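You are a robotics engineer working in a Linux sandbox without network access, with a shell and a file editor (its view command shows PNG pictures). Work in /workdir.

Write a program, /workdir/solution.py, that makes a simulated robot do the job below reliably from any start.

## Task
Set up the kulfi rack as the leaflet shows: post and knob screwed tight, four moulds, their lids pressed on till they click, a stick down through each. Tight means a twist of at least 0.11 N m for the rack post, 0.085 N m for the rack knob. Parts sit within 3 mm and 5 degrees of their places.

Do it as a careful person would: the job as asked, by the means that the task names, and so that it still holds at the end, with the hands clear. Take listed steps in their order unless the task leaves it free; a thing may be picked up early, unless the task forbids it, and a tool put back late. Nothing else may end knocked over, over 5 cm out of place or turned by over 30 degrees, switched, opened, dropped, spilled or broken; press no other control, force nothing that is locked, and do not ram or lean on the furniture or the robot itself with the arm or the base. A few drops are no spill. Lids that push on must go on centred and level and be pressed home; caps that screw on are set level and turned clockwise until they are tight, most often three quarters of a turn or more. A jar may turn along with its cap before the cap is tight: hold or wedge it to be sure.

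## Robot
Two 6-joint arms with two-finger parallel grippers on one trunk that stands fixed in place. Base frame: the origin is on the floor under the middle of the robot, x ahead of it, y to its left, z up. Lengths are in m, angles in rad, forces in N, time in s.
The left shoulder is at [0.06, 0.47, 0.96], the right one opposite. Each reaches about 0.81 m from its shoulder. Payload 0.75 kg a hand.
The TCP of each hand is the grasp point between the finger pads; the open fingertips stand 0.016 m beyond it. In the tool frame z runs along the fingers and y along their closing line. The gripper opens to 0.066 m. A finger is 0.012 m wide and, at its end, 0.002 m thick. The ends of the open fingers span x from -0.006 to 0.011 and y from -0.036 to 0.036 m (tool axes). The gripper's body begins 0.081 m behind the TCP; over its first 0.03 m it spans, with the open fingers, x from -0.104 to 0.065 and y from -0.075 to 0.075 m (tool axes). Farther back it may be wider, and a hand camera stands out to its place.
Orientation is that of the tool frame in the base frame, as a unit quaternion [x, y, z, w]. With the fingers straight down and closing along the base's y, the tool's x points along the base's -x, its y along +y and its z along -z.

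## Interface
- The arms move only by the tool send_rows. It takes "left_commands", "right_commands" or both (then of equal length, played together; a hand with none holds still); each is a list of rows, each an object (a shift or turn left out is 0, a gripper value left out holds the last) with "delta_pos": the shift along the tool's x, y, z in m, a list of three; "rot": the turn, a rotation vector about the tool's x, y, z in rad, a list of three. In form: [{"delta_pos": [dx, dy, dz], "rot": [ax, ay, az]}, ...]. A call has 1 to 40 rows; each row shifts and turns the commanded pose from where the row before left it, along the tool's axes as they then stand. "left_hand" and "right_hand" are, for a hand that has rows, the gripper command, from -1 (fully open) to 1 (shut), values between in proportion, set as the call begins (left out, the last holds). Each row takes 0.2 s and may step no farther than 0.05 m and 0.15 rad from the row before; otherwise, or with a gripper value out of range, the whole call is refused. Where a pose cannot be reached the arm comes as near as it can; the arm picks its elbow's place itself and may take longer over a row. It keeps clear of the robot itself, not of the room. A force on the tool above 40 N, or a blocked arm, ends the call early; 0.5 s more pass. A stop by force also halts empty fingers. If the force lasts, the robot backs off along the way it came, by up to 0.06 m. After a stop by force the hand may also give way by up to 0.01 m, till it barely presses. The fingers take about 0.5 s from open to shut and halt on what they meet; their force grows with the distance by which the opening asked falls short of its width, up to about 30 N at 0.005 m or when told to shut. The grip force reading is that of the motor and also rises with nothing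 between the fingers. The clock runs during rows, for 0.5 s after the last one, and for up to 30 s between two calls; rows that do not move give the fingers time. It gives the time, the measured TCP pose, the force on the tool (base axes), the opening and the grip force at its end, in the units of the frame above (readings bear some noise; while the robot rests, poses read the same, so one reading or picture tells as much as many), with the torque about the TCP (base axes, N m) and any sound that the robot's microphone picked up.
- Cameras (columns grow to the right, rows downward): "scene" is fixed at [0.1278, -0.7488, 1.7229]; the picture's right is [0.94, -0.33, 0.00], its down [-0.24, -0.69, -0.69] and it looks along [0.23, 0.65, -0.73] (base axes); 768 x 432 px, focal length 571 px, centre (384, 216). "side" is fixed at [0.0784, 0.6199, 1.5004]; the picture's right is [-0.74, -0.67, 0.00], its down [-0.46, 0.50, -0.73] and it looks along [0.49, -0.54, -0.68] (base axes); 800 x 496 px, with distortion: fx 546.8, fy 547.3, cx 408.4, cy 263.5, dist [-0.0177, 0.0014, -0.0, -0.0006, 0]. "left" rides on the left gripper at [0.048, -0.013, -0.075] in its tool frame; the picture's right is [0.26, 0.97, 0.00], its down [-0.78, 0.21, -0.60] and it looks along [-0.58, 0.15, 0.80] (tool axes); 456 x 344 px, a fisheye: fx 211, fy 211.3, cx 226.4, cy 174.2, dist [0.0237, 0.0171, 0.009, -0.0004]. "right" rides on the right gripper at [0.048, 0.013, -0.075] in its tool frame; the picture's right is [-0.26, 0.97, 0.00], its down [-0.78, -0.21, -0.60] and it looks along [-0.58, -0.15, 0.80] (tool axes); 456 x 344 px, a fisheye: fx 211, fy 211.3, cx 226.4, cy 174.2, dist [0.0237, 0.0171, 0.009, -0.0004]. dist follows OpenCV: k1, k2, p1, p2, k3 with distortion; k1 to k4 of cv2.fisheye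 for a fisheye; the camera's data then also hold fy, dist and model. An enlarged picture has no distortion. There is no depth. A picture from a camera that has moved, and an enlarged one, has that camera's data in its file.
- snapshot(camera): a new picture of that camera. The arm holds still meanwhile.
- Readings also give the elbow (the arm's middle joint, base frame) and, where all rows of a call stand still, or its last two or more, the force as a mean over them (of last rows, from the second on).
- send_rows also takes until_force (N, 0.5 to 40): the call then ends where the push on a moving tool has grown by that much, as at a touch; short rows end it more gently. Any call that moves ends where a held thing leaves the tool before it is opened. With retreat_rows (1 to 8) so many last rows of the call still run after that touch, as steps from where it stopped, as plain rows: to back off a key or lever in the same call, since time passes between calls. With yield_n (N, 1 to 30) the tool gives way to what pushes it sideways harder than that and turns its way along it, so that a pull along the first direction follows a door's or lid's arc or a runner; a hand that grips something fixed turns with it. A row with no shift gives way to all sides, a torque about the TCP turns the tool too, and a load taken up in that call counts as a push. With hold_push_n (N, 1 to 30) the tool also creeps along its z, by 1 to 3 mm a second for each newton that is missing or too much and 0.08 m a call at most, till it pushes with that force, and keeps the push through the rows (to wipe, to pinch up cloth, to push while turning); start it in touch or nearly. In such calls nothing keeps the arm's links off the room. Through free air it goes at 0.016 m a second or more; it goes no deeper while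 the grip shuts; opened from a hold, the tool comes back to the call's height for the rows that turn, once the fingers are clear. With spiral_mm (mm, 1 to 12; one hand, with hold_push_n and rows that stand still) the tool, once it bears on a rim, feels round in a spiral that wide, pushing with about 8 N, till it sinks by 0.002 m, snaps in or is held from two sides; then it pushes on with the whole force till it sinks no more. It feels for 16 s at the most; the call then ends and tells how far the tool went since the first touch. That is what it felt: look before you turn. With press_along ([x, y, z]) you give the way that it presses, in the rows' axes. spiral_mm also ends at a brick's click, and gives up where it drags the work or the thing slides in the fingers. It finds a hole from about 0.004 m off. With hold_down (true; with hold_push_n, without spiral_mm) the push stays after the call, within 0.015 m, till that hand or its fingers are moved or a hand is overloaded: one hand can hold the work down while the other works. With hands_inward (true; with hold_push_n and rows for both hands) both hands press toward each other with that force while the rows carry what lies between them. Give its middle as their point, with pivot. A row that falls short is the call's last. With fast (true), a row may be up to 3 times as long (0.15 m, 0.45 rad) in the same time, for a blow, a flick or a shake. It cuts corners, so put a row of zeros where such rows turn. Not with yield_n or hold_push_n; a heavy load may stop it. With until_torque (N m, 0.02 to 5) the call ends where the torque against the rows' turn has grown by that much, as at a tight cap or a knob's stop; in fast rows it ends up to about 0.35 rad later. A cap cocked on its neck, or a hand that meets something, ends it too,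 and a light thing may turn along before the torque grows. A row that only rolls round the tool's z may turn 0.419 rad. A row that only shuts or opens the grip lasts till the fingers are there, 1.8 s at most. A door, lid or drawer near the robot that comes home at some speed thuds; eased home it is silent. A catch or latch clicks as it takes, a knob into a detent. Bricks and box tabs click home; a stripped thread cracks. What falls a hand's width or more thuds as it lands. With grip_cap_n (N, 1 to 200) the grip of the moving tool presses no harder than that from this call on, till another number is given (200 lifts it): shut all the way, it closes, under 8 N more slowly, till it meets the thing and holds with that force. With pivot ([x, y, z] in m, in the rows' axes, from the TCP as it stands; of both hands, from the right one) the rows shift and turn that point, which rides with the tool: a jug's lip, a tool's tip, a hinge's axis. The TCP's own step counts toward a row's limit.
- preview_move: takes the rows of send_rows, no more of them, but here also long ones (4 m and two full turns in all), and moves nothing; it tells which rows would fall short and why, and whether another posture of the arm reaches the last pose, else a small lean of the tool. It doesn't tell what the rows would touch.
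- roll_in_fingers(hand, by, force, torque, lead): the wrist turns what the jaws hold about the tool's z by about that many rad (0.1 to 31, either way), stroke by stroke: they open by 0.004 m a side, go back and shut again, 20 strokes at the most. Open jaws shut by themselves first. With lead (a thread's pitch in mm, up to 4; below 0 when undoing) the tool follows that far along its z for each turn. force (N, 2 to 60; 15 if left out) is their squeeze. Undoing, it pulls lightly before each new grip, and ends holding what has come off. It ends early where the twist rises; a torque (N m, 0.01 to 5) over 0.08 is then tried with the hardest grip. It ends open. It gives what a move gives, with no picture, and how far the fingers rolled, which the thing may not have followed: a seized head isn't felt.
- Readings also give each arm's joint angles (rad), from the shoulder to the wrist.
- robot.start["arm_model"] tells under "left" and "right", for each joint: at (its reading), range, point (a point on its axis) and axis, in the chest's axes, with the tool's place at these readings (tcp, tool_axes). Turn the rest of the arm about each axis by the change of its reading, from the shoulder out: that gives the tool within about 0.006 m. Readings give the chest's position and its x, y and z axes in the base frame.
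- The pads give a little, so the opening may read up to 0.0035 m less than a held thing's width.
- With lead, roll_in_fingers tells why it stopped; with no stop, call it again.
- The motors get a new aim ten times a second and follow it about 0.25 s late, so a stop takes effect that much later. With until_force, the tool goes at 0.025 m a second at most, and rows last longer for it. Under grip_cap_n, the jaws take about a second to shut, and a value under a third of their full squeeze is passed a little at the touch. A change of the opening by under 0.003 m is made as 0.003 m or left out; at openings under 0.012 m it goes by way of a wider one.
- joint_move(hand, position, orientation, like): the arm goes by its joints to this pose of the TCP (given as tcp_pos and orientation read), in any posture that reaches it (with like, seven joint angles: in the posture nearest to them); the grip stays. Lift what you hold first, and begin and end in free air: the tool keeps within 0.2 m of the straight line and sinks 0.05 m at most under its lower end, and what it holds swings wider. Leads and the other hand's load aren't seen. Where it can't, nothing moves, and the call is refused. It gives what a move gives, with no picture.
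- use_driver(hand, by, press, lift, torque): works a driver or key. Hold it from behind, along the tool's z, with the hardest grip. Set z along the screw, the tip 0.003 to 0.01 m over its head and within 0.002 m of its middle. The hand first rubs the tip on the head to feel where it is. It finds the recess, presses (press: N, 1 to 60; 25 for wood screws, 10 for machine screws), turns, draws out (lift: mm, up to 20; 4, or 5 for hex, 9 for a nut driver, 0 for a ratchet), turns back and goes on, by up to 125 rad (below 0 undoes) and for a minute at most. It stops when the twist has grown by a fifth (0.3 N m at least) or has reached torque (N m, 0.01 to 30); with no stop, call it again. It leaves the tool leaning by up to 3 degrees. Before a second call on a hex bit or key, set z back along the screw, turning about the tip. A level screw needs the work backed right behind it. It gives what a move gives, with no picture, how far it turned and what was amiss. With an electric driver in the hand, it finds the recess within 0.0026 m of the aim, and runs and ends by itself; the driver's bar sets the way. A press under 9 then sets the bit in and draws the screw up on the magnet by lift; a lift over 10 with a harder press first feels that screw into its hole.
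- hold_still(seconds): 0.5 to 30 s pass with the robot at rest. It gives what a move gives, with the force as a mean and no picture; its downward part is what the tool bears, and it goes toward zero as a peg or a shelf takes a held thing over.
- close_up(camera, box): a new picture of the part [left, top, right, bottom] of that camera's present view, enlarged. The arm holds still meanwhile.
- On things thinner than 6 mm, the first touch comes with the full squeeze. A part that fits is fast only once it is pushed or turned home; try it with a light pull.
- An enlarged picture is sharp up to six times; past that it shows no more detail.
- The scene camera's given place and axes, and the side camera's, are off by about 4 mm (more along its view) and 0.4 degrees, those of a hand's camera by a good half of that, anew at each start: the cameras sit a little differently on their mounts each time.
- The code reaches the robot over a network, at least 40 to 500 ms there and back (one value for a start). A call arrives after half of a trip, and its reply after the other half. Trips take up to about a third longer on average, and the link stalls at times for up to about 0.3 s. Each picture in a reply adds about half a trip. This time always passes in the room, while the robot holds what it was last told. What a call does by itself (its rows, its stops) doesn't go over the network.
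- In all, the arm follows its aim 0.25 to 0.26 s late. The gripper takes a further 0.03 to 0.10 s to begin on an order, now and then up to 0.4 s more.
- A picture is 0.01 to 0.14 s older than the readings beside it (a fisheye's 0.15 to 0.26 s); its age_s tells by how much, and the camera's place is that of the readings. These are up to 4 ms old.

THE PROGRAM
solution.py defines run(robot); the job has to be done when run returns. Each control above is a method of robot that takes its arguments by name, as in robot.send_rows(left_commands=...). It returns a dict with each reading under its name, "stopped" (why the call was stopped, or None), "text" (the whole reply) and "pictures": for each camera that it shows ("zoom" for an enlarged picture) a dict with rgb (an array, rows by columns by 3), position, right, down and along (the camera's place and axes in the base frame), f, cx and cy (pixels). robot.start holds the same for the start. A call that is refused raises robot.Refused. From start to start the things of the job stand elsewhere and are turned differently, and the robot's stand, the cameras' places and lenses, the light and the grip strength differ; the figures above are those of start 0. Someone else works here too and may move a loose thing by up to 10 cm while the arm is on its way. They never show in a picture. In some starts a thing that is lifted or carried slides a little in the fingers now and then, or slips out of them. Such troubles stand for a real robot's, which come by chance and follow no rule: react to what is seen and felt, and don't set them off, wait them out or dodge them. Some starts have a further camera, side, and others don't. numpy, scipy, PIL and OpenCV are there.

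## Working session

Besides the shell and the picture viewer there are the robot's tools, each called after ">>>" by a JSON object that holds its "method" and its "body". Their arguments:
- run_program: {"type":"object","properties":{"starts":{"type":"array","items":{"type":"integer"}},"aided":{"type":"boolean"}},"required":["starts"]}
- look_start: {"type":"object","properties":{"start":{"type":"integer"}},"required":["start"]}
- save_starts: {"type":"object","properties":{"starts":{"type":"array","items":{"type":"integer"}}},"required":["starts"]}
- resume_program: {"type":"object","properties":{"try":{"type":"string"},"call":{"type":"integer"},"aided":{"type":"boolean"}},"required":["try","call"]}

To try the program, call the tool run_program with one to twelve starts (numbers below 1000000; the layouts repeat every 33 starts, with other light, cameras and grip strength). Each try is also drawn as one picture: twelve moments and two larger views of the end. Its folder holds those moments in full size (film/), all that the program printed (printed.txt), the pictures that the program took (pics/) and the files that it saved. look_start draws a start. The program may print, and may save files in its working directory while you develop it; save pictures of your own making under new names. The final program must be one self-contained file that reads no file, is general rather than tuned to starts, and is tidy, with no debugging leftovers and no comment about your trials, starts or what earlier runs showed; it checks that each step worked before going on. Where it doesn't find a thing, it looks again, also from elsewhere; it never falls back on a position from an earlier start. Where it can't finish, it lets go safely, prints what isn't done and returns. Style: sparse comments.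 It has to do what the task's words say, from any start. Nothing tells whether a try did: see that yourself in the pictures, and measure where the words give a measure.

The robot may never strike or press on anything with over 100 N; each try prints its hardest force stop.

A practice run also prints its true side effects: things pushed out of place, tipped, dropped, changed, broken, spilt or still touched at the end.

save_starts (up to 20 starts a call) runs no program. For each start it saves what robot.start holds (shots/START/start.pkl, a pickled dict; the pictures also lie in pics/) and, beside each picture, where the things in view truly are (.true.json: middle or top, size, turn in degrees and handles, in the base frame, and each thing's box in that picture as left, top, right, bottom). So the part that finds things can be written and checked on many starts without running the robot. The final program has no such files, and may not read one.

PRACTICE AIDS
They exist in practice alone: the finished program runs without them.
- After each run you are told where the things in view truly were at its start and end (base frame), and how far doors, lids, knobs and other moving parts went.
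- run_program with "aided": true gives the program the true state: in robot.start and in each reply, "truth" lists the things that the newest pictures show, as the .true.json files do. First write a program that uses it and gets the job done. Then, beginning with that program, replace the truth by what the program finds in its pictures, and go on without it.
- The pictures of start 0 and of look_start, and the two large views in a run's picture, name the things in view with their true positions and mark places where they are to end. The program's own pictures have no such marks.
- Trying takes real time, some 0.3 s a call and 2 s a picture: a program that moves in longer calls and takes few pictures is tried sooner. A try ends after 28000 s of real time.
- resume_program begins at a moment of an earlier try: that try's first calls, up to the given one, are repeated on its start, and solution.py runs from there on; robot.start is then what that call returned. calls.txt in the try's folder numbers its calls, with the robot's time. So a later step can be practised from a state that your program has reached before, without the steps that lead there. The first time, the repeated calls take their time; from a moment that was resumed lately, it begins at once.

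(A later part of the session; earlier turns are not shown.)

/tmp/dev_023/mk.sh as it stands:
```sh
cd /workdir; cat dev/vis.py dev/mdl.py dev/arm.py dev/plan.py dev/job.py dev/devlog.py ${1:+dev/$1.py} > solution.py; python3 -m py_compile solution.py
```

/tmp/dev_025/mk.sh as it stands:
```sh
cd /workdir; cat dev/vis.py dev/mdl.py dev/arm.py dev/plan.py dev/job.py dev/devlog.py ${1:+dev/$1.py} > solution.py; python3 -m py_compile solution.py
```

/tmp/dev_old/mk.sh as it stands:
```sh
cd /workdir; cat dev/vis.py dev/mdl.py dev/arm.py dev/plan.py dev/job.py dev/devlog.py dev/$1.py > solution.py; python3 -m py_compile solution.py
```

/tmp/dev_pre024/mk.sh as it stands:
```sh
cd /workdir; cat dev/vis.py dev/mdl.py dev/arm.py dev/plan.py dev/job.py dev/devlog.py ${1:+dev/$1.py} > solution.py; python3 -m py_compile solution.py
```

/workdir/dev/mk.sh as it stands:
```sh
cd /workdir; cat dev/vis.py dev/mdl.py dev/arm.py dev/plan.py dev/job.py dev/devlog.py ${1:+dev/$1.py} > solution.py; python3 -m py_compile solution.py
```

```bash
cd /workdir; sed -n 741,1070p dev/job.py; cat dev/devlog.py; cat dev/drops.py
```

```text
            self.pick(arm, part, grasp)
        self.put_down(arm, place)

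    def uncover(self, parts):
        """If the sticks hinder taking the parts, moves the worst of them to the post's empty block."""
        def cost(stick):
            stick.lost = True
            least, stick.lost = self.effort(parts), False
            return least

        now, sticks = self.effort(parts), self.unused(Stick)
        if now > 3 and sticks and not self.block_taken():
            stick = min(sticks, key=cost)
            log('uncover', now, cost(stick))  #D
            if cost(stick) + 2.5 < now:
                self.put_aside([stick], self.spot)

    def free_places(self, part, spot, arm):
        """The best few places on the board for putting a part aside, as (cost, pose); lying, its foot is toward the arm."""
        others = Obstacles([body for body in self.things([part]) if body in self.parts + [self.blocks, self.cradles]])
        user = {Knob: self.left, Lid: self.right}.get(type(part), arm)
        grid = [self.board.pose @ [u, v, 0] for u, v in product(np.arange(-.14, .15, .02), np.arange(-.39, .4, .02))]
        reach = lambda p: (beyond(apart(p, user.shoulder), .4, .15) + beyond(apart(p, arm.shoulder), .5, .08)
                           + 2 * apart(p, part.pose.p))
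        grid = [p for p in grid if reach(p) < 12 and apart(p, spot) > .148]
        ways = [(0, 0)] * (not part.leans[0]) + [(part.leans[0] or part.leans[1], skew) for skew in (-50, 0, 50)] * (part.name != 'lid')
        best = [(0, self.board.pose @ STORES['post'][0])] * (isinstance(part, (Post, Stick)) and not self.block_taken())
        for lean, skew in ways:
            found, rest = [], part.rest(lean)
            for p in grid[::1 + 2 * bool(lean)]:
                body = part.at(Pose(p, about(2, np.radians(bearing(arm.shoulder, p) + skew))) @ rest)
                on_board = (np.abs(self.board.pose.inv @ body.points)[:, :2] < BOARD_HALF).all()
                free = on_board and self.clearance(body, spot) > .02 and others.gap([body], .05, .008)
                if free > .008:
                    found.append((reach(p) + beyond(-free, -.05, .025) + 4 * bool(lean), body.pose))
            best += sorted(found, key=lambda pair: pair[0])[:3 if lean else 6]
        return best

    def block_taken(self):
        hole = self.board.pose @ STORES['post'][0]
        return any(part.upright and apart(part.pose.p, hole.p) < .015 for part in self.unused((Post, Stick)))

    def bring_rack(self):
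        """Slides the rack to the work spot, by the web between two holes."""
        arm, rack = self.right, self.rack
        self.search()
        self.spot = self.choose_spot()
        log('spot', self.spot * 1000, [apart(self.spot, a.shoulder).round(3) for a in self.arms])  #D
        self.make_room(self.spot, .012)
        if apart(self.spot, rack.pose.p) < .01:
            return
        grasps = [turn @ Pose([-.038, 0, PLATE + .006], pointing(0, tilt)) for turn in turns(90) for tilt in range(0, 50, 10)]
        shift = (self.spot - rack.pose.p) * [1, 1, 0]
        pose = self.room([rack]).best(arm, [rack.pose @ grasp for grasp in grasps], .058,
                                      extra=lambda pose: 5 * pose.z[2] + arm.strain(pose.shifted(shift)))[0]
        if not pose:
            raise Trouble('the rack is out of reach')
        grasp = rack.pose.inv @ pose
        self.go(arm, pose.shifted(Z * .05), .058, [pose, pose.shifted(shift)])
        self.check_rack(self.look(arm, {rack: flat(.003, .02)}))
        self.review()
        arm.settle((rack.pose @ grasp).shifted(Z * .022), .0015, .003)
        self.look(arm)
        arm.move(rack.pose @ grasp)
        arm.grip(0)
        if not .028 < arm.opening < .039:
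            raise Trouble('the fingers missed the rack')
        held = arm.pose.inv @ rack.pose
        try:
            arm.move(arm.pose.shifted((self.spot - rack.pose.p) * [1, 1, 0] + Z * .002), step=.005, free=False)
        finally:
            pose = arm.pose @ held
            rack.pose = Pose([*pose.p[:2], BOARD_TOP], swing(pose.z, Z) @ pose.R)
        arm.grip(.058)
        arm.move(arm.pose.shifted(Z * .05), step=.006, still=2)
        self.check_rack(self.look(arm, {rack: flat(.005, .06)}))
        if apart(self.spot, rack.pose.p) > .02:
            raise Trouble('the rack did not come along')

    def below(self, kind, hole):
        """What a part of that kind is put on."""
        parts = [part for part in self.parts if part.hole == hole and part.carrier is self.rack]
        return {Knob: parts, Stick: [part for part in parts if isinstance(part, Lid)]}.get(kind) or parts + [self.rack]

    def fetch(self, kind):
        """Takes a part of that kind in hand, after turning the rack if need be; returns the arm and the hole to fill."""
        self.set_right()
        if any(arm.part and not isinstance(arm.part, kind) for arm in self.arms):
            self.put_aside([], self.spot)
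            self.set_right()
        if kind is Lid:
            self.uncover(self.unused(Lid))
        for may_turn in kind not in (Post, Knob) and not self.right.part, False, False:
            self.set_right()
            holes = self.open_holes(kind)
            hands = self.choices([part for part in self.unused(kind) if part.hole] or self.unused(kind))
            if not hands:
                for part in self.unused(kind):
                    part.lost = part.doubt is FALLEN
                if may_turn:
                    self.spin(30)
                raise Trouble(f'no way to take a {kind.__name__.lower()}')
            easiest = min(hands, key=lambda hand: hand[2][0][0])
            ways = []
            for (arm, part, holds), hole in product(hands, holes):
                way = (easiest[2][0][0] + 3 if may_turn else np.inf,)
                for cost, grasp in holds:
                    if cost < way[0]:
                        cost += self.berth(arm, part, grasp, self.seat(kind, hole), self.below(kind, hole), way[0] - cost)[1]
                        way = (cost, arm, part, grasp, hole) if cost < way[0] else way
                ways += [way] * (len(way) > 1)
            log('plan', kind.__name__, easiest[0].name, easiest[2][0][0], [(round(float(w[0]), 1), w[1].name[0]) for w in ways])  #D
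            if ways:
                far = lambda way: apart(self.seat(kind, way[4]).p, way[1].shoulder)
                _, arm, part, grasp, hole = min(ways, key=lambda way: way[0] - 30 * far(way) * may_turn)
                if not arm.part:
                    self.pick(arm, part, grasp)
                return arm, hole
            if not may_turn or kind is Lid and easiest[2][0][0] > 1 and len(easiest[2]) < 5:
                self.put_aside([easiest[1]], self.spot)
            else:
                self.offer(easiest[0], holes)
        raise Trouble(f'no way to bring a {kind.__name__.lower()} to its place')

    def offer(self, arm, holes):
        """Turns the rack till these holes face the arm."""
        def aside(turn):
            at = self.rack.pose
            angles = [bearing(at.p, at @ [*hole, 0]) - turn - bearing(at.p, arm.shoulder) for hole in holes]
            return sorted(abs((a + 180) % 360 - 180) for a in angles)[:2][-1] + turn / 50

        self.spin(min(range(15, 266, 5), key=aside))

    def spin(self, degrees):
        """Turns the rack by its knob, always the way that tightens."""
        angle, knob, hand = np.radians(degrees), self.parts[1], self.right
        log('## spin', degrees)  #D
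        if not self.left.part:
            self.make_room(self.rack.pose.p, .006)
        self.straddle(knob)
        hand.roll(-angle / 2 - hand.angles[5])
        hand.grip(0)
        back = (self.spot - self.rack.pose.p) * [1, 1, 0]
        hand.move(hand.pose.shifted(Z * .007 + unit(back) * min(np.linalg.norm(back), .005)), free=False)
        before = hand.angles[5]
        try:
            hand.roll(angle, .15)
        finally:
            self.rack.pose = self.rack.pose @ Pose(R=about(2, before - hand.angles[5]))
        hand.grip(knob.opening)
        self.leave_rack(.2)

    def release(self, arm, hole, watched, height=0.):
        """Lets the held part go at its seat, or that far above it, and looks whether it sits there; if not, it counts as lost."""
        part, arm.part.hole = arm.part, hole
        seat = lambda: self.seat(type(part), hole).shifted(Z * height)
        self.let_go(arm, self.rack, seat())
        free = {self.rack: flat(.001, .01), part: np.diag([.001, .001, .003, .03, .03, .001])}
        fit = self.look(self.other(arm) if watched else arm, free, focus=(seat() @ (part.foot + Z * (part.entry + .01)), .06))
        off, share = seat().inv @ part.pose, fit.seen(part)
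        log('left at', off, share)  #D
        if not isinstance(part, Lid) and (share < .2 or abs(off.p[2]) > .004 or off.z[2] < np.cos(.12)):
            part.ride(None)
            part.lost = True
            raise Trouble(f'the {part.name} does not sit right')
        part.pose = seat()

    def set_on(self, kind):
        """Stands the post or the knob on its stud."""
        arm, hole = self.fetch(kind)
        part, under = arm.part, self.below(kind, hole)
        mouth, point = self.hover(arm, self.seat(kind, hole), under, .0008)
        self.enter(arm, mouth, part.catch, under, point)
        part.turned = 0
        self.release(arm, hole, point is not None, kind.entry - kind.catch)

    def screw(self, part):
        """Turns the post or the knob down, till it is so tight that the rack turns along under the hand's push."""
        arm = self.right
        self.search()
        if apart(self.rack.pose.p, self.spot) > .04:
            self.bring_rack()
        if part.carrier is not self.rack:
            self.set_on(type(part))
        self.make_room(self.rack.pose.p, .006)
        self.straddle(part)
        arm.roll(-2.4 - arm.angles[5])
        twist = lambda: arm.reply['right_wrist_torque'][2]
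        tight = False
        while not tight and part.turned < part.thread + 14:
            for i, angle in enumerate([4.8] if part.turned + 6 < part.thread else [1.2] * 4):
                part.turned += arm.roll(angle, .4, .00016, .0015 * (i == 0), None if i else 0)
                log('  turned', part.turned, twist(), arm.opening * 1000)  #D
                if not arm.holds(part):
                    part.ride(None)
                    part.lost = True
                    raise Trouble(f'the {part.name} is not on its stud')
                if twist() > .13:
                    tight = self.tighten(twist)
                    break
            arm.send([arm.aim @ Pose(-Z * .0015)] * (1 + 4 * tight), part.opening if tight else None)
            if not tight:
                arm.roll(-2.4 - arm.angles[5], opening=part.opening - .008)
        part.local = Pose(Z * (part.level + (part.entry - part.catch) * (part.turned < .7 * part.thread)))
        self.leave_rack(.8)
        if not tight or part.turned < .7 * part.thread:
            part.turned = 0
            raise Trouble(f'the {part.name} did not screw down')

    def tighten(self, twist):
        """Pushes harder, which holds the rack better, till the twist is well over what is asked."""
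        arm, pushed = self.right, 0
        for push in 0, .003, .003, .004:
            if arm.angles[5] < 2.65:
                arm.roll(.25, .1, press=push)
                pushed += push
                log('  twist', twist())  #D
                if twist() > .21 or twist() < .09:
                    break
        tight = twist() > .21
        arm.send([arm.aim @ Pose(-Z * pushed)])
        return tight

    def put_mould(self):
        arm, hole = self.fetch(Mould)
        part, seat = arm.part, self.seat(Mould, hole)
        mouth = self.hover(arm, seat, [self.rack], .004, False)[0]
        for depth in .016, .045:
            arm.move(self.aim(arm, mouth - Z * depth), free=False)
            self.measure(arm, [self.rack], None, .001, .02)
            if (part.pose @ part.foot)[2] > mouth[2] - depth + .01:
                raise Trouble('the mould did not go in')
        arm.move(self.aim(arm, seat @ part.foot + Z * part.drop), step=.003, free=False)
        log('foot', part.drop, (part.pose.p - seat.p) * 1000, part.pose.z)  #D
        self.release(arm, hole, False)

    def put_lid(self):
        arm, hole = self.fetch(Lid)
        part, seat, under = arm.part, self.seat(Lid, hole), self.below(Lid, hole)
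        mouth, point = self.hover(arm, seat, under, .001)
        self.enter(arm, mouth, .006, under, point)
        home = self.aim(arm, seat.p)
        for newtons in 12, 22, 27, 32, 36:
            arm.press(home, newtons)
            if 'snap' in arm.reply['text'] or 'click' in arm.reply['text']:
                break
        else:
            raise Trouble('the lid did not click')
        log('snap', newtons, (part.pose.p - seat.p) * 1000)  #D
        arm.press(home, newtons + 3)
        arm.press(arm.pose, 0)
        self.release(arm, hole, point is not None)

    def put_stick(self):
        arm, hole = self.fetch(Stick)
        part, seat, under = arm.part, self.seat(Stick, hole), self.below(Stick, hole)
        mouth, point = self.hover(arm, seat, under, .0012)
        self.enter(arm, mouth, .012, under, point)
        arm.move(self.aim(arm, seat.p + Z * .008), free=False)
        for beyond_seat in .003, .008, .014:
            arm.move(self.aim(arm, seat.p - Z * beyond_seat), step=.002, free=False)
            log('foot', (part.pose.p - seat.p) * 1000, part.pose.z)  #D
            if part.pose.p[2] < seat.p[2] + .0015:
                break
        if part.pose.p[2] > seat.p[2] + .006:
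            raise Trouble('the stick did not go down')
        self.release(arm, hole, point is not None)

    def fill(self, kind, count):
        """Sees to it that so many parts of a kind are in the rack."""
        self.search()
        if len(self.placed(kind)) < count:
            {Mould: self.put_mould, Lid: self.put_lid, Stick: self.put_stick}[kind]()

    def recover(self):
        """Brings the hands back into free air, with what they still hold."""
        for arm in self.arms:
            arm.sync()
            if arm.part and not arm.holds(arm.part):
                arm.part.ride(None)
                arm.part.lost, arm.part = True, None
            if not arm.part and arm.squeeze > 5:
                arm.grip(min(arm.opening + .02, WIDEST))
            if arm.pose.p[2] < arm.clear - .005:
                arm.move(arm.pose.shifted(Z * (arm.clear - arm.pose.p[2])), step=.005, free=False)

    def attempt(self, step, tries=10):
        for again in range(tries):
            try:
                if again:
                    self.recover()
                step()
                return True
            except (Trouble, self.robot.Refused) as trouble:
                self.trouble = trouble
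                log('TROUBLE', trouble)  #D
        return False

    def stand_down(self):
        for arm in self.arms:
            if arm.part:
                self.put_down(arm, arm.part.origin)
        for arm in self.arms:
            self.park(arm)

    def run(self):
        post, knob = self.parts[:2]
        steps = [('finding the parts', self.survey), ('bringing the rack within reach', self.bring_rack),
                 ('the post', partial(self.screw, post)), ('the knob', partial(self.screw, knob))]
        steps += [(f'{kind.__name__.lower()} {n}', partial(self.fill, kind, n)) for kind in (Mould, Lid, Stick) for n in range(1, 5)]
        self.recover()
        for i, (name, step) in enumerate(steps):
            mark(self, name)  #D
            if not self.attempt(step):
                print(f'Stopped, as {self.trouble}. Not done:', ', '.join(name for name, _ in steps[i:]))
                self.attempt(self.recover, 1)
                break
        else:
            print('The kulfi rack is set up.')
        self.attempt(self.stand_down, 3)


def run(robot):
    Job(robot).run()
import pickle, time, traceback
LOG=open('log.txt','w'); REC=[]; FR=[]; NOW=[0]; TRUTH={}
def fmt(x):
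    if isinstance(x,Pose): return f'<{np.round(x.p*1000,1).tolist()} z{np.round(x.z,3).tolist()}>'.replace(', ',' ')
    if isinstance(x,np.ndarray): return '['+' '.join(f'{v:.4g}' for v in np.round(x.ravel(),3 if abs(x).max()<1.01 else 2 if abs(x).max()<7 else 1)+0)+']'
    if isinstance(x,(float,np.floating)): return f'{x:.3g}'
    if isinstance(x,(tuple,list)): return '('+' '.join(fmt(v) for v in x)+')'
    return str(x)
def log(*a): print(*[fmt(x) for x in a],file=LOG,flush=True)
def trace(A,aim,what,*a):
    r=A.reply; e=aim.twist_to(A.read); NOW[0]=r['time_s']
    extra=[l for l in r['text'].split('\n') if not l.startswith(('stops so far','left_','right_','chest','time_s','left joints','right joints'))]
    log(' .',round(r['time_s']),A.name[0],what,*[x for x in a if x],(A.pose.p*1000).round(1),'lag',(e[:3]*1000).round(),'F',A.force.round(),'Tz',r[A.name+'_wrist_torque'][2],'op',round(A.opening*1e4)/10,round(A.squeeze),*extra)
def record(A,pic,box,reply,cam=None):
    pic=dict(pic); pic['rgb']=cv2.imencode('.jpg',np.ascontiguousarray(pic['rgb'][...,::-1]),[1,93,cv2.IMWRITE_JPEG_SAMPLING_FACTOR,0x111111])[1]
    REC.append(dict(pic=pic,cam=cam or A.name,zoom=box,arm=A.name,op=A.opening,hand=(A.pose.p,A.pose.R),eye=(A.camera()[0].p,A.camera()[0].R),truth=reply.get('truth'),t=NOW[0]))
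def sighted(A,f,before,free):
    t=before.twist_to(f.camera.pose); o=f.outlines[0]
    REC[-1].update(eye=(f.camera.pose.p,f.camera.pose.R),uv=o.uv.astype(np.float32),w=f.weight.astype(np.float32),bodies=[(b.name,b.pose.p,b.pose.R) for b in f.bodies],before=(before.p,before.R))
    log('pic',len(REC)-1,A.name[0],'zoom' if REC[-1]['zoom'] else '',(t[:3]*1000).round(1),np.degrees(t[3:]).round(1),len(f.weight),round(float(f.weight.mean()),2) if len(f.weight) else 0,*[(b.name,b.pose,int((f.owner==f.bodies.index(b)).sum()),round(float(f.seen(b)),2)) for b in free])
def friction(A,free,start,goal):
    q=A.angles; FR.append(dict(arm=A.name,q=q,load=A.loads(q),lag=A.joints(A.aim)[0]-q,side=A.side.copy(),free=free,moved=q-start,miss=A.chain(goal)[0].p-A.read.p,slack=A.slack.copy()))
STOP=None
def mark(J,name):
    log('##',name,'t',round(NOW[0]),'cpu',round(time.process_time()))
    if name==STOP: raise Trouble('stop')
def run(robot):
    try: Job(robot).run()
    except Exception: log(traceback.format_exc()); print('CRASH',traceback.format_exc()[-150:])
    finally:
        mark(None,'end'); pickle.dump(dict(rec=REC,start=robot.start,fr=FR),open('rec.pkl','wb'))
def hook(J,arm): pass
RNG=np.random.default_rng(); DONE={}
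def hook(J,arm):
    p=arm.part; n=DONE[p.name]=DONE.get(p.name,0)+1; u=RNG.random()
    drop=n==1 and u<dict(post=.4,knob=.5,mould=.5,lid=.4,stick=.8)[p.name] or n==3 and p.name in('mould','stick') and u<.4
    if not drop and u<.75: return
    log('## HOOK','drop' if drop else 'slide',p.name)
    held=arm.opening
    if drop and p.name in('post','stick','knob'): arm.move(arm.pose.twisted(np.r_[RNG.normal(0,.004,2),0,RNG.normal(0,.05,3)]))
    row=lambda v,k: arm.note(J.robot.send_rows(**{arm.name+'_commands':[{}]*k,arm.name+'_hand':v}))
    if drop: row(1-2*min(held+.008,.066)/.066,2)
    else: row(1-2*min(p.width+RNG.uniform(-.0008,.0001),.066)/.066,1)
    arm.grip(0)
```

```bash
cd /workdir; cat dev/off.py; cat dev/r1.py; cat dev/r2.py; cat dev/m.py; cat dev/ed.py; cat dev/mockall.sh; cat dev/lg.sh; cat dev/ctx.sh
```

```text
import sys,pickle,json,glob,os,time; os.makedirs('/tmp/off',exist_ok=True); os.chdir('/tmp/off')
exec(compile(open('/workdir/solution.py').read(),'/workdir/solution.py','exec'))
np.set_printoptions(suppress=True,precision=3,linewidth=200)
class R0:
    Refused=KeyError
    def __init__(s,n): s.start=pickle.load(open(f'/workdir/shots/{n%33}/start.pkl','rb'))
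def job(n):
    J=Job(R0(n)); th={}
    for f in glob.glob(f'/workdir/shots/{n%33}/pics/*.true.json'):
        for t in json.load(open(f))['things']: th[(t['name'],tuple(t['centre']))]=t
    T=list(th.values()); B=[t for t in T if t['name']=='green parts board'][0]['centre']; J.board.pose=B=Pose([B[0],B[1],.742])
    J.rack.pose,J.rack.lost=B@Pose([.05,0,0]),False
    for kind,seats in STORES.items():
        for p,s in zip([p for p in J.parts if p.name==kind],seats): p.pose,p.lost=B@s,False
    L=J.unused(Lid)
    for t in T:
        c=np.array(t['centre'])
        if t['name']=='rack knob': J.parts[1].pose,J.parts[1].lost=Pose([c[0],c[1],.742]),False
        if t['name']=='mould lid': R=rot(Y*np.radians(t['tilt'])); p=L.pop(); p.pose,p.lost=Pose(c-.011*R[:,2],R),False
    return J

_L=log
def log(*a): print(*[fmt(x) for x in a])
def rec(run): return pickle.load(open(glob.glob(f'/workdir/runs/{run}'+('' if run.endswith('/') else '*/')+'rec.pkl')[0],'rb'))
def vw(r): return View({**r['pic'],'rgb':cv2.imdecode(r['pic']['rgb'],1)[...,::-1]})
def sight(r):
    H=[Body(n,fingers(r['op']) if n=='fingers' else fingers(.05)[:2] if n=='tips' else LINK if n=='forearm' else fingers(.05)[2:],Pose(p,R)) for n,p,R in r['bodies'] if n in('fingers','tips','hand','forearm')]
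    return Sight(vw(r),Pose(*r['eye']),H)
def state(D,i):
    class Q: start=D['start']; Refused=KeyError
    J=Job(Q); free=list(J.parts)
    for n,p,R in D['rec'][i]['bodies']:
        if n=='board': J.board.pose=Pose(p,R)
        if n=='rack': J.rack.pose,J.rack.lost=Pose(p,R),False; J.spot=p
        for q in free:
            if q.name==n:
                q.pose,q.lost=Pose(p,R),False; free.remove(q)
                for h in HOLES+[(0,0)]:
                    if np.linalg.norm(J.seat(type(q),h).p-p)<.006: q.ride(J.rack); q.hole=h
                break
    return J
def overlay(J,s,parts,w=456):
    sys.path.insert(0,'/workdir/dev'); im=np.clip(s.view.rgb,0,255).astype(np.uint8)[...,::-1]; k=w/im.shape[1]; im=cv2.resize(im,None,fx=k,fy=k,interpolation=cv2.INTER_CUBIC)
    B=J.things()+s.hands; o=Outline(s.view,s.camera,B,[B.index(p) for p in parts if p in B],1) if any(p in B for p in parts) else None
    for u in ((o.uv+.5)*k-.5 if o else []): cv2.circle(im,(int(u[0]*16),int(u[1]*16)),12,(255,0,0),-1,cv2.LINE_AA,4)
    return im
sys.path.insert(0,'/workdir/dev'); from mont import mont
# offline test of locate on the drops of a run: r1.py RUNGLOB [kinds] [v]
import sys,re; A=sys.argv[1:]; exec(open('/workdir/dev/off.py').read())
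if 'v' not in A: log=lambda *a:None
NAME=dict(post='rack post',knob='rack knob',mould='kulfi mould',lid='mould lid',stick='bamboo stick'); MID=dict(post=.054,knob=.015,mould=-.0342,lid=.011,stick=.0675)
for d in sorted(glob.glob(f'/workdir/runs/{A[0]}*')):
    L=open(d+'/log.txt').read(); D=pickle.load(open(d+'/rec.pkl','rb')); R=D['rec']
    for m in re.finditer(r'TROUBLE the (\w+) has left the fingers.*?\npic (\d+)',L,re.S):
        kind,i=m[1],int(m[2])
        if kind not in A[1]: continue
        J=state(D,i); lost=[p for p in J.parts if p.lost and p.name==kind]
        if not lost: continue
        p=lost[0]; T=lambda j:[(tuple(t['centre']),t.get('tilt',0)) for t in R[j]['truth'] or [] if t['name']==NAME[kind]]
        known=[q.pose@(Z*MID[kind]) for q in J.parts if q.name==kind and not q.lost]
        new=lambda j:[t for t in T(j) if all(np.linalg.norm(np.array(t[0])-k)>.012 for k in known)]
        true=(new(i) or [None])[0]
        others=[sight(R[j]) for j in range(i+1,min(i+30,len(R))) if 'bodies' in R[j] and not R[j]['zoom'] and true in T(j)]
        J.watch=lambda *a,**k:None; orig=J.second_sight; got=[]
        J.second_sight=lambda arm,b,f,s:(got.append(orig(arm,b,f,others)),got[-1])[1]
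        t=time.time(); J.locate(p,[sight(R[i])],.3,J.left)
        c=p.pose@(Z*MID[kind])
        print(d[-7:],i,kind,'true',true,'LOST' if p.lost else f'err {((c-true[0])*1000).round() if true else c.round(3)} lean {np.degrees(np.arccos(p.pose.z[2])):.0f} {"F" if p.doubt is FALLEN else ""}','2nd' if got and got[-1] else '',f'{time.time()-t:.0f}s',flush=True)
# r2.py kind run:i ... : single-view locate with log and overlay
import sys,re; A=sys.argv[1:]; exec(open('/workdir/dev/off.py').read()); ims=[];lab=[]
def log(*a):
    if a[0].strip()=='found' and a[2]>.25 or a[0].strip()=='refine' and max(a[4])>.28: print('   ',*[fmt(x) for x in a[:4]],max(a[4]) if len(a)>4 else '')
for a in A:
    kind,run,i=a.split(':'); i=int(i); D=rec(run+'/'); J=state(D,i); p=[p for p in J.parts if p.lost and p.name==kind][0]; J.watch=lambda *a,**k:None
    print(a); s=sight(D['rec'][i]); J.locate(p,[s],.3,J.left); ims.append(overlay(J,s,[p],520)); lab.append(a)
mont(ims,3,520,'/tmp/a.png',lab)
# m.py out cols width run:idx ...
import sys,pickle,glob,cv2,numpy as np
sys.path.insert(0,'/workdir/dev'); from mont import mont
cols,w=int(sys.argv[1]),int(sys.argv[2]); ims=[];lab=[];C={}
for a in sys.argv[3:]:
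    run,idx=a.split(':'); D=C.setdefault(run,None) or pickle.load(open(glob.glob(f'/workdir/runs/{run}/rec.pkl')[0],'rb')); C[run]=D
    for i in idx.split(','):
        o=i.endswith('o'); i=int(i.rstrip('o')); r=D['rec'][i]; im=cv2.imdecode(r['pic']['rgb'],1); k=w/im.shape[1]; im=cv2.resize(im,None,fx=k,fy=k,interpolation=cv2.INTER_CUBIC)
        if o:
            for u,q in zip((r['uv']+.5)*k-.5,r['w']): cv2.circle(im,(int(u[0]*16),int(u[1]*16)),10,(255,0,0) if q>.5 else (0,0,255),-1,cv2.LINE_AA,4)
        ims.append(im); lab.append(f'{run[9:]}:{i}')
mont(ims,cols,w,'/tmp/a.png',lab)
def sub(p,*pairs):
    p='/workdir/dev/'+p; s=open(p).read()
    for a,b in pairs:
        assert s.count(a)==1,(p,a,s.count(a))
        s=s.replace(a,b)
    open(p,'w').write(s)
export OMP_NUM_THREADS=1 OPENBLAS_NUM_THREADS=1; cp /workdir/solution.py /tmp/sol_mock.py; mkdir -p /tmp/mock
echo "$@" | tr ' ' '\n' | xargs -P2 -I{} sh -c 'timeout 1200 python3 /workdir/dev/mock.py {} > /tmp/mock/{}.out 2>&1'
# lg.sh RUN [grep -v pattern]
cat /workdir/runs/$1*/log.txt | awk '!/^ \. / || /heard|stopp/' | grep -Ev "${2:-^pic|go miss|^mount}" | cut -c1-${3:-200}
# ctx.sh RUN PATTERN before after [nth] [width]
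f=$(ls /workdir/runs/$1*/log.txt | head -1); n=$(grep -nE "$2" $f | sed -n "${5:-1}p" | cut -d: -f1); sed -n "$((n-$3)),$((n+$4))p" $f | sed -E 's/ z\[-?0.0 -?0.0 1.0\]//g; s/ Tz [-0-9.]+//' | cut -c1-${6:-150}
```

```bash
cd /workdir; cat dev/mock.py; ls runs | tr '\n' ' '; df -h /workdir | tail -1
```

```text
"""Offline stand-in: python3 dev/mock.py START  (runs /workdir/solution.py in /tmp/mock/START)"""
import sys,os,pickle,json,glob,time,copy
import numpy as np, cv2
N=int(sys.argv[1]); D=f'/tmp/mock/{N}'; os.makedirs(D,exist_ok=True); os.chdir(D)
exec(compile(open('/tmp/sol_mock.py').read(),'/tmp/sol_mock.py','exec'))
rng=np.random.default_rng(N)
COL=np.array([[150,140,130],[120,160,125],[135,160,140],[160,155,100],[190,145,150],[25,28,28]],float)
class Mock:
    class Refused(Exception): pass
    def __init__(s):
        s.start=pickle.load(open(f'/workdir/shots/{N%33}/start.pkl','rb')); s.t=0; s.cpu=time.process_time(); s.used=0
        th={}
        for f in glob.glob(f'/workdir/shots/{N%33}/pics/*.true.json'):
            for t in json.load(open(f))['things']: th[(t['name'],tuple(t['centre']))]=t
        T=list(th.values()); B=[t for t in T if t['name']=='green parts board'][0]['centre']; s.B=B=Pose([B[0],B[1],.742])
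        s.fixed=[Body(n,p,B) for n,p in (('board',BOARD),('table',TABLE),('blocks',BLOCKS),('cradles',CRADLES),('backdrop',BACKDROP))]+[Body('stand',STAND)]
        s.rack=Body('rack',RACK,B@Pose([.05,0,0])); s.parts=[k(B@p) for k in (Post,Mould,Stick) for p in STORES[k.__name__.lower()]]
        for t in T:
            c=np.array(t['centre'])
            if t['name']=='rack knob': s.parts.append(Knob(Pose([c[0],c[1],.742])))
            if t['name']=='mould lid': R=rot(Y*np.radians(t['tilt'])); s.parts.append(Lid(Pose(c-.011*R[:,2],R)))
        assert len(s.parts)==14,len(s.parts)
        for p in s.parts: p.snapped=False; p.turned=0
        s.A={}
        for n in ('left','right'):
            a=s.A[n]=Arm(s,n); a.q=a.angles.copy(); a.aim=a.read; a.op=a.opening; a.held=None; a.tz=0; a.cmd=-1
            a.err=rng.normal(0,1,len(a.state))*a.SPREAD*.8; a.err[16:]=0; a.err[6:10]*=.3; a.hand=Body('h',[],a.corrected(a.read,a.err))
        s.hits=set()
    def tick(s,dt):
        c=time.process_time(); s.t+=dt+.3+c-s.cpu; s.used+=c-s.cpu
    def reply(s,**k):
        r=dict(stopped=None,text=s.__dict__.pop('sound',''),time_s=s.t,pictures={}); r.update(k)
        for n,a in s.A.items():
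            r.update({n+'_tcp_pos':a.read.p.tolist(),n+'_orientation':Rotation.from_matrix(a.read.R).as_quat().tolist(),n+'_force':[0,0,0],n+'_wrist_torque':[0,0,round(a.tz,2)],
              n+'_opening':a.op,n+'_grasp_force':30*(a.cmd>.99),n+'_joint angles':[0]*7})
        s.cpu=time.process_time(); return r
    def seat(s,p):
        holes=[(0,0)] if isinstance(p,(Post,Knob)) else HOLES
        return min((s.rack.pose@Pose([*h,p.level]) for h in holes),key=lambda q:apart(q.p,p.pose.p))
    def floor(s,p):
        seat=s.seat(p); off=apart(seat.p,p.pose@p.foot)
        if off<.02 and p.pose.z[2]>.95:
            if off>{'mould':.012,'stick':.005}.get(p.name,.002): return seat.p[2]+p.entry,None
            up=(p.entry-p.catch)*(1-p.turned/p.thread) if hasattr(p,'thread') else .003*(p.name=='lid' and not p.snapped)
            return seat.p[2]+up,seat
        if p.name=='stick' and apart(p.pose.p,s.B@STORES['post'][0].p)<.005: return .742,None
        return (.742 if p.name in('lid','knob') and p.pose.z[2]>.999 else .72),None
    def step(s,a):
        q,far=a.joints(a.aim); assert far<.62,('reach',far)
        sag,band=a.play(a.q); band=np.array(band); old=a.hand.pose; q5=a.q[5]
        a.q=np.clip(a.q,q-sag-band,q-sag+band); a.read=a.chain(a.q)[0]; p=a.held; a.tz=0
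        a.hand.pose=a.corrected(a.read,a.err)
        if p is s.rack: s.rack.pose=Pose([*p.pose.p[:2],.742],swing(p.pose.z,Z)@p.pose.R)
        elif p and p.carrier is s.rack:
            d=a.q[5]-q5; p.turned+=d; over=max(p.turned-p.thread,0); p.turned-=over
            s.rack.pose=s.rack.pose@Pose(R=about(2,-over)); a.tz=.25 if over else .03
            p.local=Pose(Z*(p.level+(p.entry-p.catch)*(1-p.turned/p.thread)))
        elif p:
            if p.name=='lid' and getattr(p,'eng',None) and p.pose.p[2]<p.eng.p[2]+p.entry:
                a.read=a.read.shifted((p.eng.p-p.pose.p)*[1,1,0]); a.q=a.joints(a.read)[0]; a.hand.pose=a.corrected(a.read,a.err)
            z,seat=s.floor(p); up=z-p.pose.p[2]; p.eng=seat if seat and p.pose.p[2]<seat.p[2]+p.entry else None
            if up>.006 and seat and p.name=='lid' and not p.snapped: p.snapped=True; s.sound='heard: snap'; up-=.003
            if up>0: a.read=a.read.shifted(Z*up); a.q=a.joints(a.read)[0]; a.hand.pose=a.corrected(a.read,a.err)
        o=s.A['left' if a.name=='right' else 'right']
        near=[b for b in s.fixed+[s.rack]+s.parts if b is not p and not (p and p.carrier is s.rack and b is s.rack)]+o.bodies(o.hand.pose,o.op)
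        O=Obstacles(near)
        for b in a.bodies(a.hand.pose,a.op)+([p] if p and p is not s.rack and not s.floor(p)[1] and p.pose.p[2]>.79 else []):
            g=O.gap([b],.001)
            if g<-.001 and (round(s.t),b.name,O.nearest) not in s.hits: s.hits.add((round(s.t),b.name,O.nearest)); log('   HIT',a.name,b.name,O.nearest,g*1000)
    def grip(s,a,cmd):
        a.cmd=cmd; want=(1-cmd)/2*.066
        if a.held and want>a.op:
            p,a.held=a.held,None
            if p is s.rack: p.ride(None)
            elif p.carrier is not s.rack:
                z,seat=s.floor(p); p.ride(s.rack if seat else None); log('   RELEASE',p.name,bool(seat),(p.pose.p[2]-z)*1000)
                p.pose=Pose([*(seat or p.pose).p[:2],z if seat else .742])
                if p.name=='stick' and not seat: p.pose=s.B@STORES['post'][0]@Pose(R=about(2,rng.uniform(0,6)))@Pose(-X*.004,about(1,.27))
        if not a.held and cmd>.99:
            for p in s.parts:
                c=a.hand.pose.inv@(p.pose@(Z*p.height))
                if np.linalg.norm(c*[1,.5,.5]-[.002,0,.004])<.009:
                    log('   GRASP',p.name,c*1000); a.held=p; a.op=p.width-.0012
                    if not (p.carrier is s.rack and p.name in('post','knob')): p.ride(a.hand); p.local=p.local.shifted(-Y*c[1]).twisted(np.r_[0,0,0,rng.normal(0,.015,3)])
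                    return
            c=s.rack.pose.inv@a.hand.pose.p
            if abs(c[2]-PLATE)<.02 and np.hypot(*c[:2])<.06: a.held=s.rack; s.rack.ride(a.hand); a.op=.0333; return
        if not a.held: a.op=want
    def send_rows(s,**k):
        (n,a),=[(n,a) for n,a in s.A.items() if n+'_commands' in k]; rows=k[n+'_commands']; s.tick(.2*len(rows)+.5)
        assert 1<=len(rows)<=40; json.dumps(k)
        if n+'_hand' in k: s.grip(a,k[n+'_hand'])
        for r in rows:
            w=np.array(r['rot']); assert np.linalg.norm(r['delta_pos'])<=.05 and np.linalg.norm(w)<=(.419 if np.hypot(*w[:2])<1e-6 else .15),r
            a.aim=a.aim@Pose(r['delta_pos'],rot(w)); s.step(a)
        return s.reply()
    def joint_move(s,hand,position,orientation,like):
        s.tick(1); a=s.A[hand]; a.aim=Pose(position,Rotation.from_quat(orientation).as_matrix()); s.step(a); return s.reply()
    def shot(s,a,pic,size):
        v=View({**pic,'rgb':np.zeros((size[1],size[0],3))}); cam=a.hand.pose@a.eye(a.err); read=a.read@a.mount
        uv=np.mgrid[:size[1],:size[0]].reshape(2,-1).T[:,::-1]; o=s.A['left' if a.name=='right' else 'right']
        far,stuff,which=cast(s.fixed+[s.rack]+s.parts+[Body('f',fingers(a.op),a.hand.pose)]+o.bodies(o.hand.pose,o.op),cam.p,v.rays(uv)@cam.R.T)
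        im=(COL[stuff]*np.r_[np.ones(3),.85,1,1,1,1+.15*np.sin(np.arange(30)*2.4)][which][:,None]).reshape(size[1],size[0],3)
        P=(v.rays(uv)@cam.R.T*far[:,None]).reshape(size[1],size[0],3); n=unit(1e3*np.cross(1e3*np.gradient(P,axis=0),np.gradient(P,axis=1)))
        im*=np.where(stuff.reshape(size[::-1])==STEEL,.55+.6*abs(n@[.5,.3,.8]),.7+.35*abs(n[...,2]))[...,None]
        im=np.clip(cv2.GaussianBlur(im,(0,0),.7)+rng.normal(0,2,im.shape),0,255).astype(np.uint8)
        return {**pic,'rgb':im,'position':read.p.tolist(),'right':read.R[:,0].tolist(),'down':read.R[:,1].tolist(),'along':read.R[:,2].tolist()}
    def snapshot(s,camera):
        s.tick(.2)
        return s.reply(pictures={camera:s.start['pictures'][camera] if camera=='scene' else s.shot(s.A[camera],s.start['pictures'][camera],(456,344))})
    def close_up(s,camera,box):
        s.tick(.2); a=s.A[camera]; l,t,r,b=box; assert 0<=l<r<=456 and 0<=t<b<=344,box
        d=a.lens.rays([[l,t],[r,b],[l,b],[r,t]]); n=d[:,:2]/np.maximum(d[:,2:],.2); f=456/np.ptp(n,axis=0).max(); c=228-f*(n.max(0)+n.min(0))/2
        return s.reply(pictures={'zoom':s.shot(a,dict(f=f,cx=c[0],cy=c[1],position=[0,0,0],right=X,down=Y,along=Z),(456,456))})
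M=Mock()
try: run(M)
finally:
    ok=sum(p.carrier is M.rack and (p.name!='lid' or p.snapped) and p.turned>=getattr(p,'thread',0) for p in M.parts)
    print('MOCK',N,'placed',ok,'t',round(M.t),'cpu',round(M.used),'pics',len(REC),'hits',len(M.hits))
003_start0 004_start0 005_start0 006_start0 006_start12 006_start5 007_start25 008_start0 009_start0 010_start0 011_start0 012_start12 013_start12 014_start12 015_start12 016_start12 017_start12 018_start12 019_start12 020_start111 020_start12 020_start45 020_start78 021_start144 021_start33 021_start34 021_start36 021_start42 021_start43 021_start48 021_start53 021_start56 021_start60 021_start62 021_start64 022_start34 023_start144 023_start33 023_start35 023_start36 023_start42 023_start43 023_start48 023_start53 023_start56 023_start60 023_start62 023_start64 024_start62 025_start1 025_start13 025_start14 025_start144 025_start16 025_start17 025_start4 025_start42 025_start53 025_start62 025_start7 025_start8 /dev/vda        252G  4.1G   78G   5% /
```

```bash
cd /workdir; sh dev/mk.sh; time sh dev/mockall.sh 3 9; tail -n 4 /tmp/mock/3.out /tmp/mock/9.out; for n in 3 9; do grep -E 'TROUBLE|## clear|MOVED|HIT|Trace' /tmp/mock/$n/log.txt | cut -c1-140 | head -20; done
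```

```text
==> /tmp/mock/3.out <==
        ~~~^^^^^^^
IndexError: index 6 is out of bounds for axis 0 with size 6

MOCK 3 placed 0 t 7 cpu 1 pics 0 hits 0

==> /tmp/mock/9.out <==
        ~~~^^^^^^^
IndexError: index 6 is out of bounds for axis 0 with size 6

MOCK 9 placed 0 t 8 cpu 1 pics 0 hits 0
Traceback (most recent call last):
Traceback (most recent call last):
real	0m1.499s
user	0m2.582s
sys	0m0.216s
```

```bash
cd /workdir; sed -i 's/\[25,28,28\]\],float)/[25,28,28],[150,150,82]],float)/' dev/mock.py; time sh dev/mockall.sh 3 9; tail -n 4 /tmp/mock/3.out /tmp/mock/9.out; for n in 3 9; do grep -E 'TROUBLE|## clear|MOVED|HIT|Trace' /tmp/mock/$n/log.txt | cut -c1-140 | head -20; done
```

```text
==> /tmp/mock/3.out <==
The kulfi rack is set up.
MOCK 3 placed 14 t 1474 cpu 82 pics 296 hits 6

==> /tmp/mock/9.out <==
The kulfi rack is set up.
MOCK 9 placed 14 t 1513 cpu 84 pics 306 hits 4
## clear lid <[324.3 -66.1 742.0] z[-0.0 -0.0 1.0]> right <[283.0 -228.1 742.0] z[0.0 0.0 1.0]> 0.334
   HIT right tips lid -2.03
TROUBLE the stick did not go in
TROUBLE the stick did not go in
TROUBLE the stick did not go in
TROUBLE the stick did not go in
TROUBLE the stick did not go in
   HIT right stick mould -4.33
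TROUBLE the stick did not go in
TROUBLE the stick did not go in
TROUBLE the stick did not go in
   HIT right stick lid -1.43
   HIT right stick mould -1.06
   HIT right stick lid -3.5
   HIT right stick mould -4.8
TROUBLE the stick does not sit right
TROUBLE the stick did not go in
TROUBLE the stick did not go in
## clear lid <[403.4 -232.5 742.0] z[0.0 -0.0 1.0]> right <[403.6 -303.1 742.0] z[0.0 0.0 1.0]> 0.141
## clear lid <[399.0 -42.6 742.0] z[0.0 0.0 1.0]> right <[463.7 -383.1 742.0] z[0.0 0.0 1.0]> 0.705
   HIT right post rack -3.78
TROUBLE the post did not go in
## clear stick <[633.7 -458.0 742.0] z[0.0 -0.0 1.0]> right <[408.6 26.9 742.0] z[0.0 -0.0 1.0]> 0.208
TROUBLE the stick did not go in
TROUBLE the stick did not go in
   HIT right stick lid -1.55
   HIT right stick mould -1.28
   HIT right stick mould -1.72
TROUBLE the stick did not go in
TROUBLE the stick did not go down
TROUBLE the stick did not go in
TROUBLE the stick did not go in
TROUBLE the stick did not go in
real	3m8.472s
user	5m54.197s
sys	0m14.077s
```

```bash
cd /workdir; sh dev/mk.sh stop
```

```text
(no output)
```

>>> {"method": "run_program", "body": {"starts": [35], "aided": true}}

```text
start 35: the program ran to its end; ended at 75 s after 39 calls; force stops 0; side effects: none; picture: runs/026_start35/film.png
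truly, at the start (base frame, m): kulfi mould middle [0.486, 0.13, 0.775], turned -90.0 degrees; bamboo stick middle [0.579, -0.2, 0.809], turned -90.0 degrees; kulfi mould middle [0.486, 0.205, 0.775], turned -90.0 degrees; bamboo stick middle [0.579, -0.235, 0.809], turned -90.0 degrees; kulfi mould middle [0.486, 0.28, 0.775], turned -90.0 degrees; bamboo stick middle [0.579, -0.27, 0.809], turned -90.0 degrees; kulfi mould middle [0.486, 0.355, 0.775], turned -90.0 degrees; bamboo stick middle [0.579, -0.305, 0.809], turned -90.0 degrees; rack post middle [0.354, 0.18, 0.796], turned -90.0 degrees; rack knob middle [0.314, 0.331, 0.757], turned 60.0 degrees; mould lid middle [0.395, -0.002, 0.753], turned -40.0 degrees; mould lid middle [0.637, -0.25, 0.753], turned 41.0 degrees; mould lid middle [0.513, -0.354, 0.753], turned -77.0 degrees; mould lid middle [0.339, -0.299, 0.753], turned 59.0 degrees; kulfi rack middle [0.519, -0.02, 0.794], turned -90.0 degrees; green parts board middle [0.469, -0.02, 0.756], turned -90.0 degrees
truly, at the end (base frame, m): kulfi mould middle [0.486, 0.13, 0.775], turned -90.0 degrees; bamboo stick middle [0.579, -0.2, 0.809], turned -90.0 degrees; kulfi mould middle [0.486, 0.205, 0.775], turned -90.0 degrees; bamboo stick middle [0.579, -0.235, 0.809], turned -90.0 degrees; kulfi mould middle [0.486, 0.28, 0.775], turned -90.0 degrees; bamboo stick middle [0.579, -0.27, 0.809], turned -90.0 degrees; kulfi mould middle [0.486, 0.355, 0.775], turned -90.0 degrees; bamboo stick middle [0.579, -0.305, 0.809], turned -90.0 degrees; rack post middle [0.354, 0.18, 0.796], turned -90.0 degrees; rack knob middle [0.314, 0.331, 0.757], turned 60.0 degrees; mould lid middle [0.43, -0.252, 0.753], turned 34.0 degrees; mould lid middle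 [0.637, -0.25, 0.753], turned 41.0 degrees; mould lid middle [0.513, -0.354, 0.753], turned -77.0 degrees; mould lid middle [0.339, -0.299, 0.753], turned 59.0 degrees; kulfi rack middle [0.379, -0.103, 0.794], turned -90.0 degrees; green parts board middle [0.469, -0.02, 0.756], turned -90.0 degrees
CRASH ^
  File "solution.py", line 1945, in mark
    if name==STOP: raise Trouble('stop')
                   ^^^^^^^^^^^^^^^^^^^^^
<run_path>.Trouble: stop
```

```bash
cd /workdir; sh dev/mk.sh; cp -r dev /tmp/dev_027
```

```text
(no output)
```

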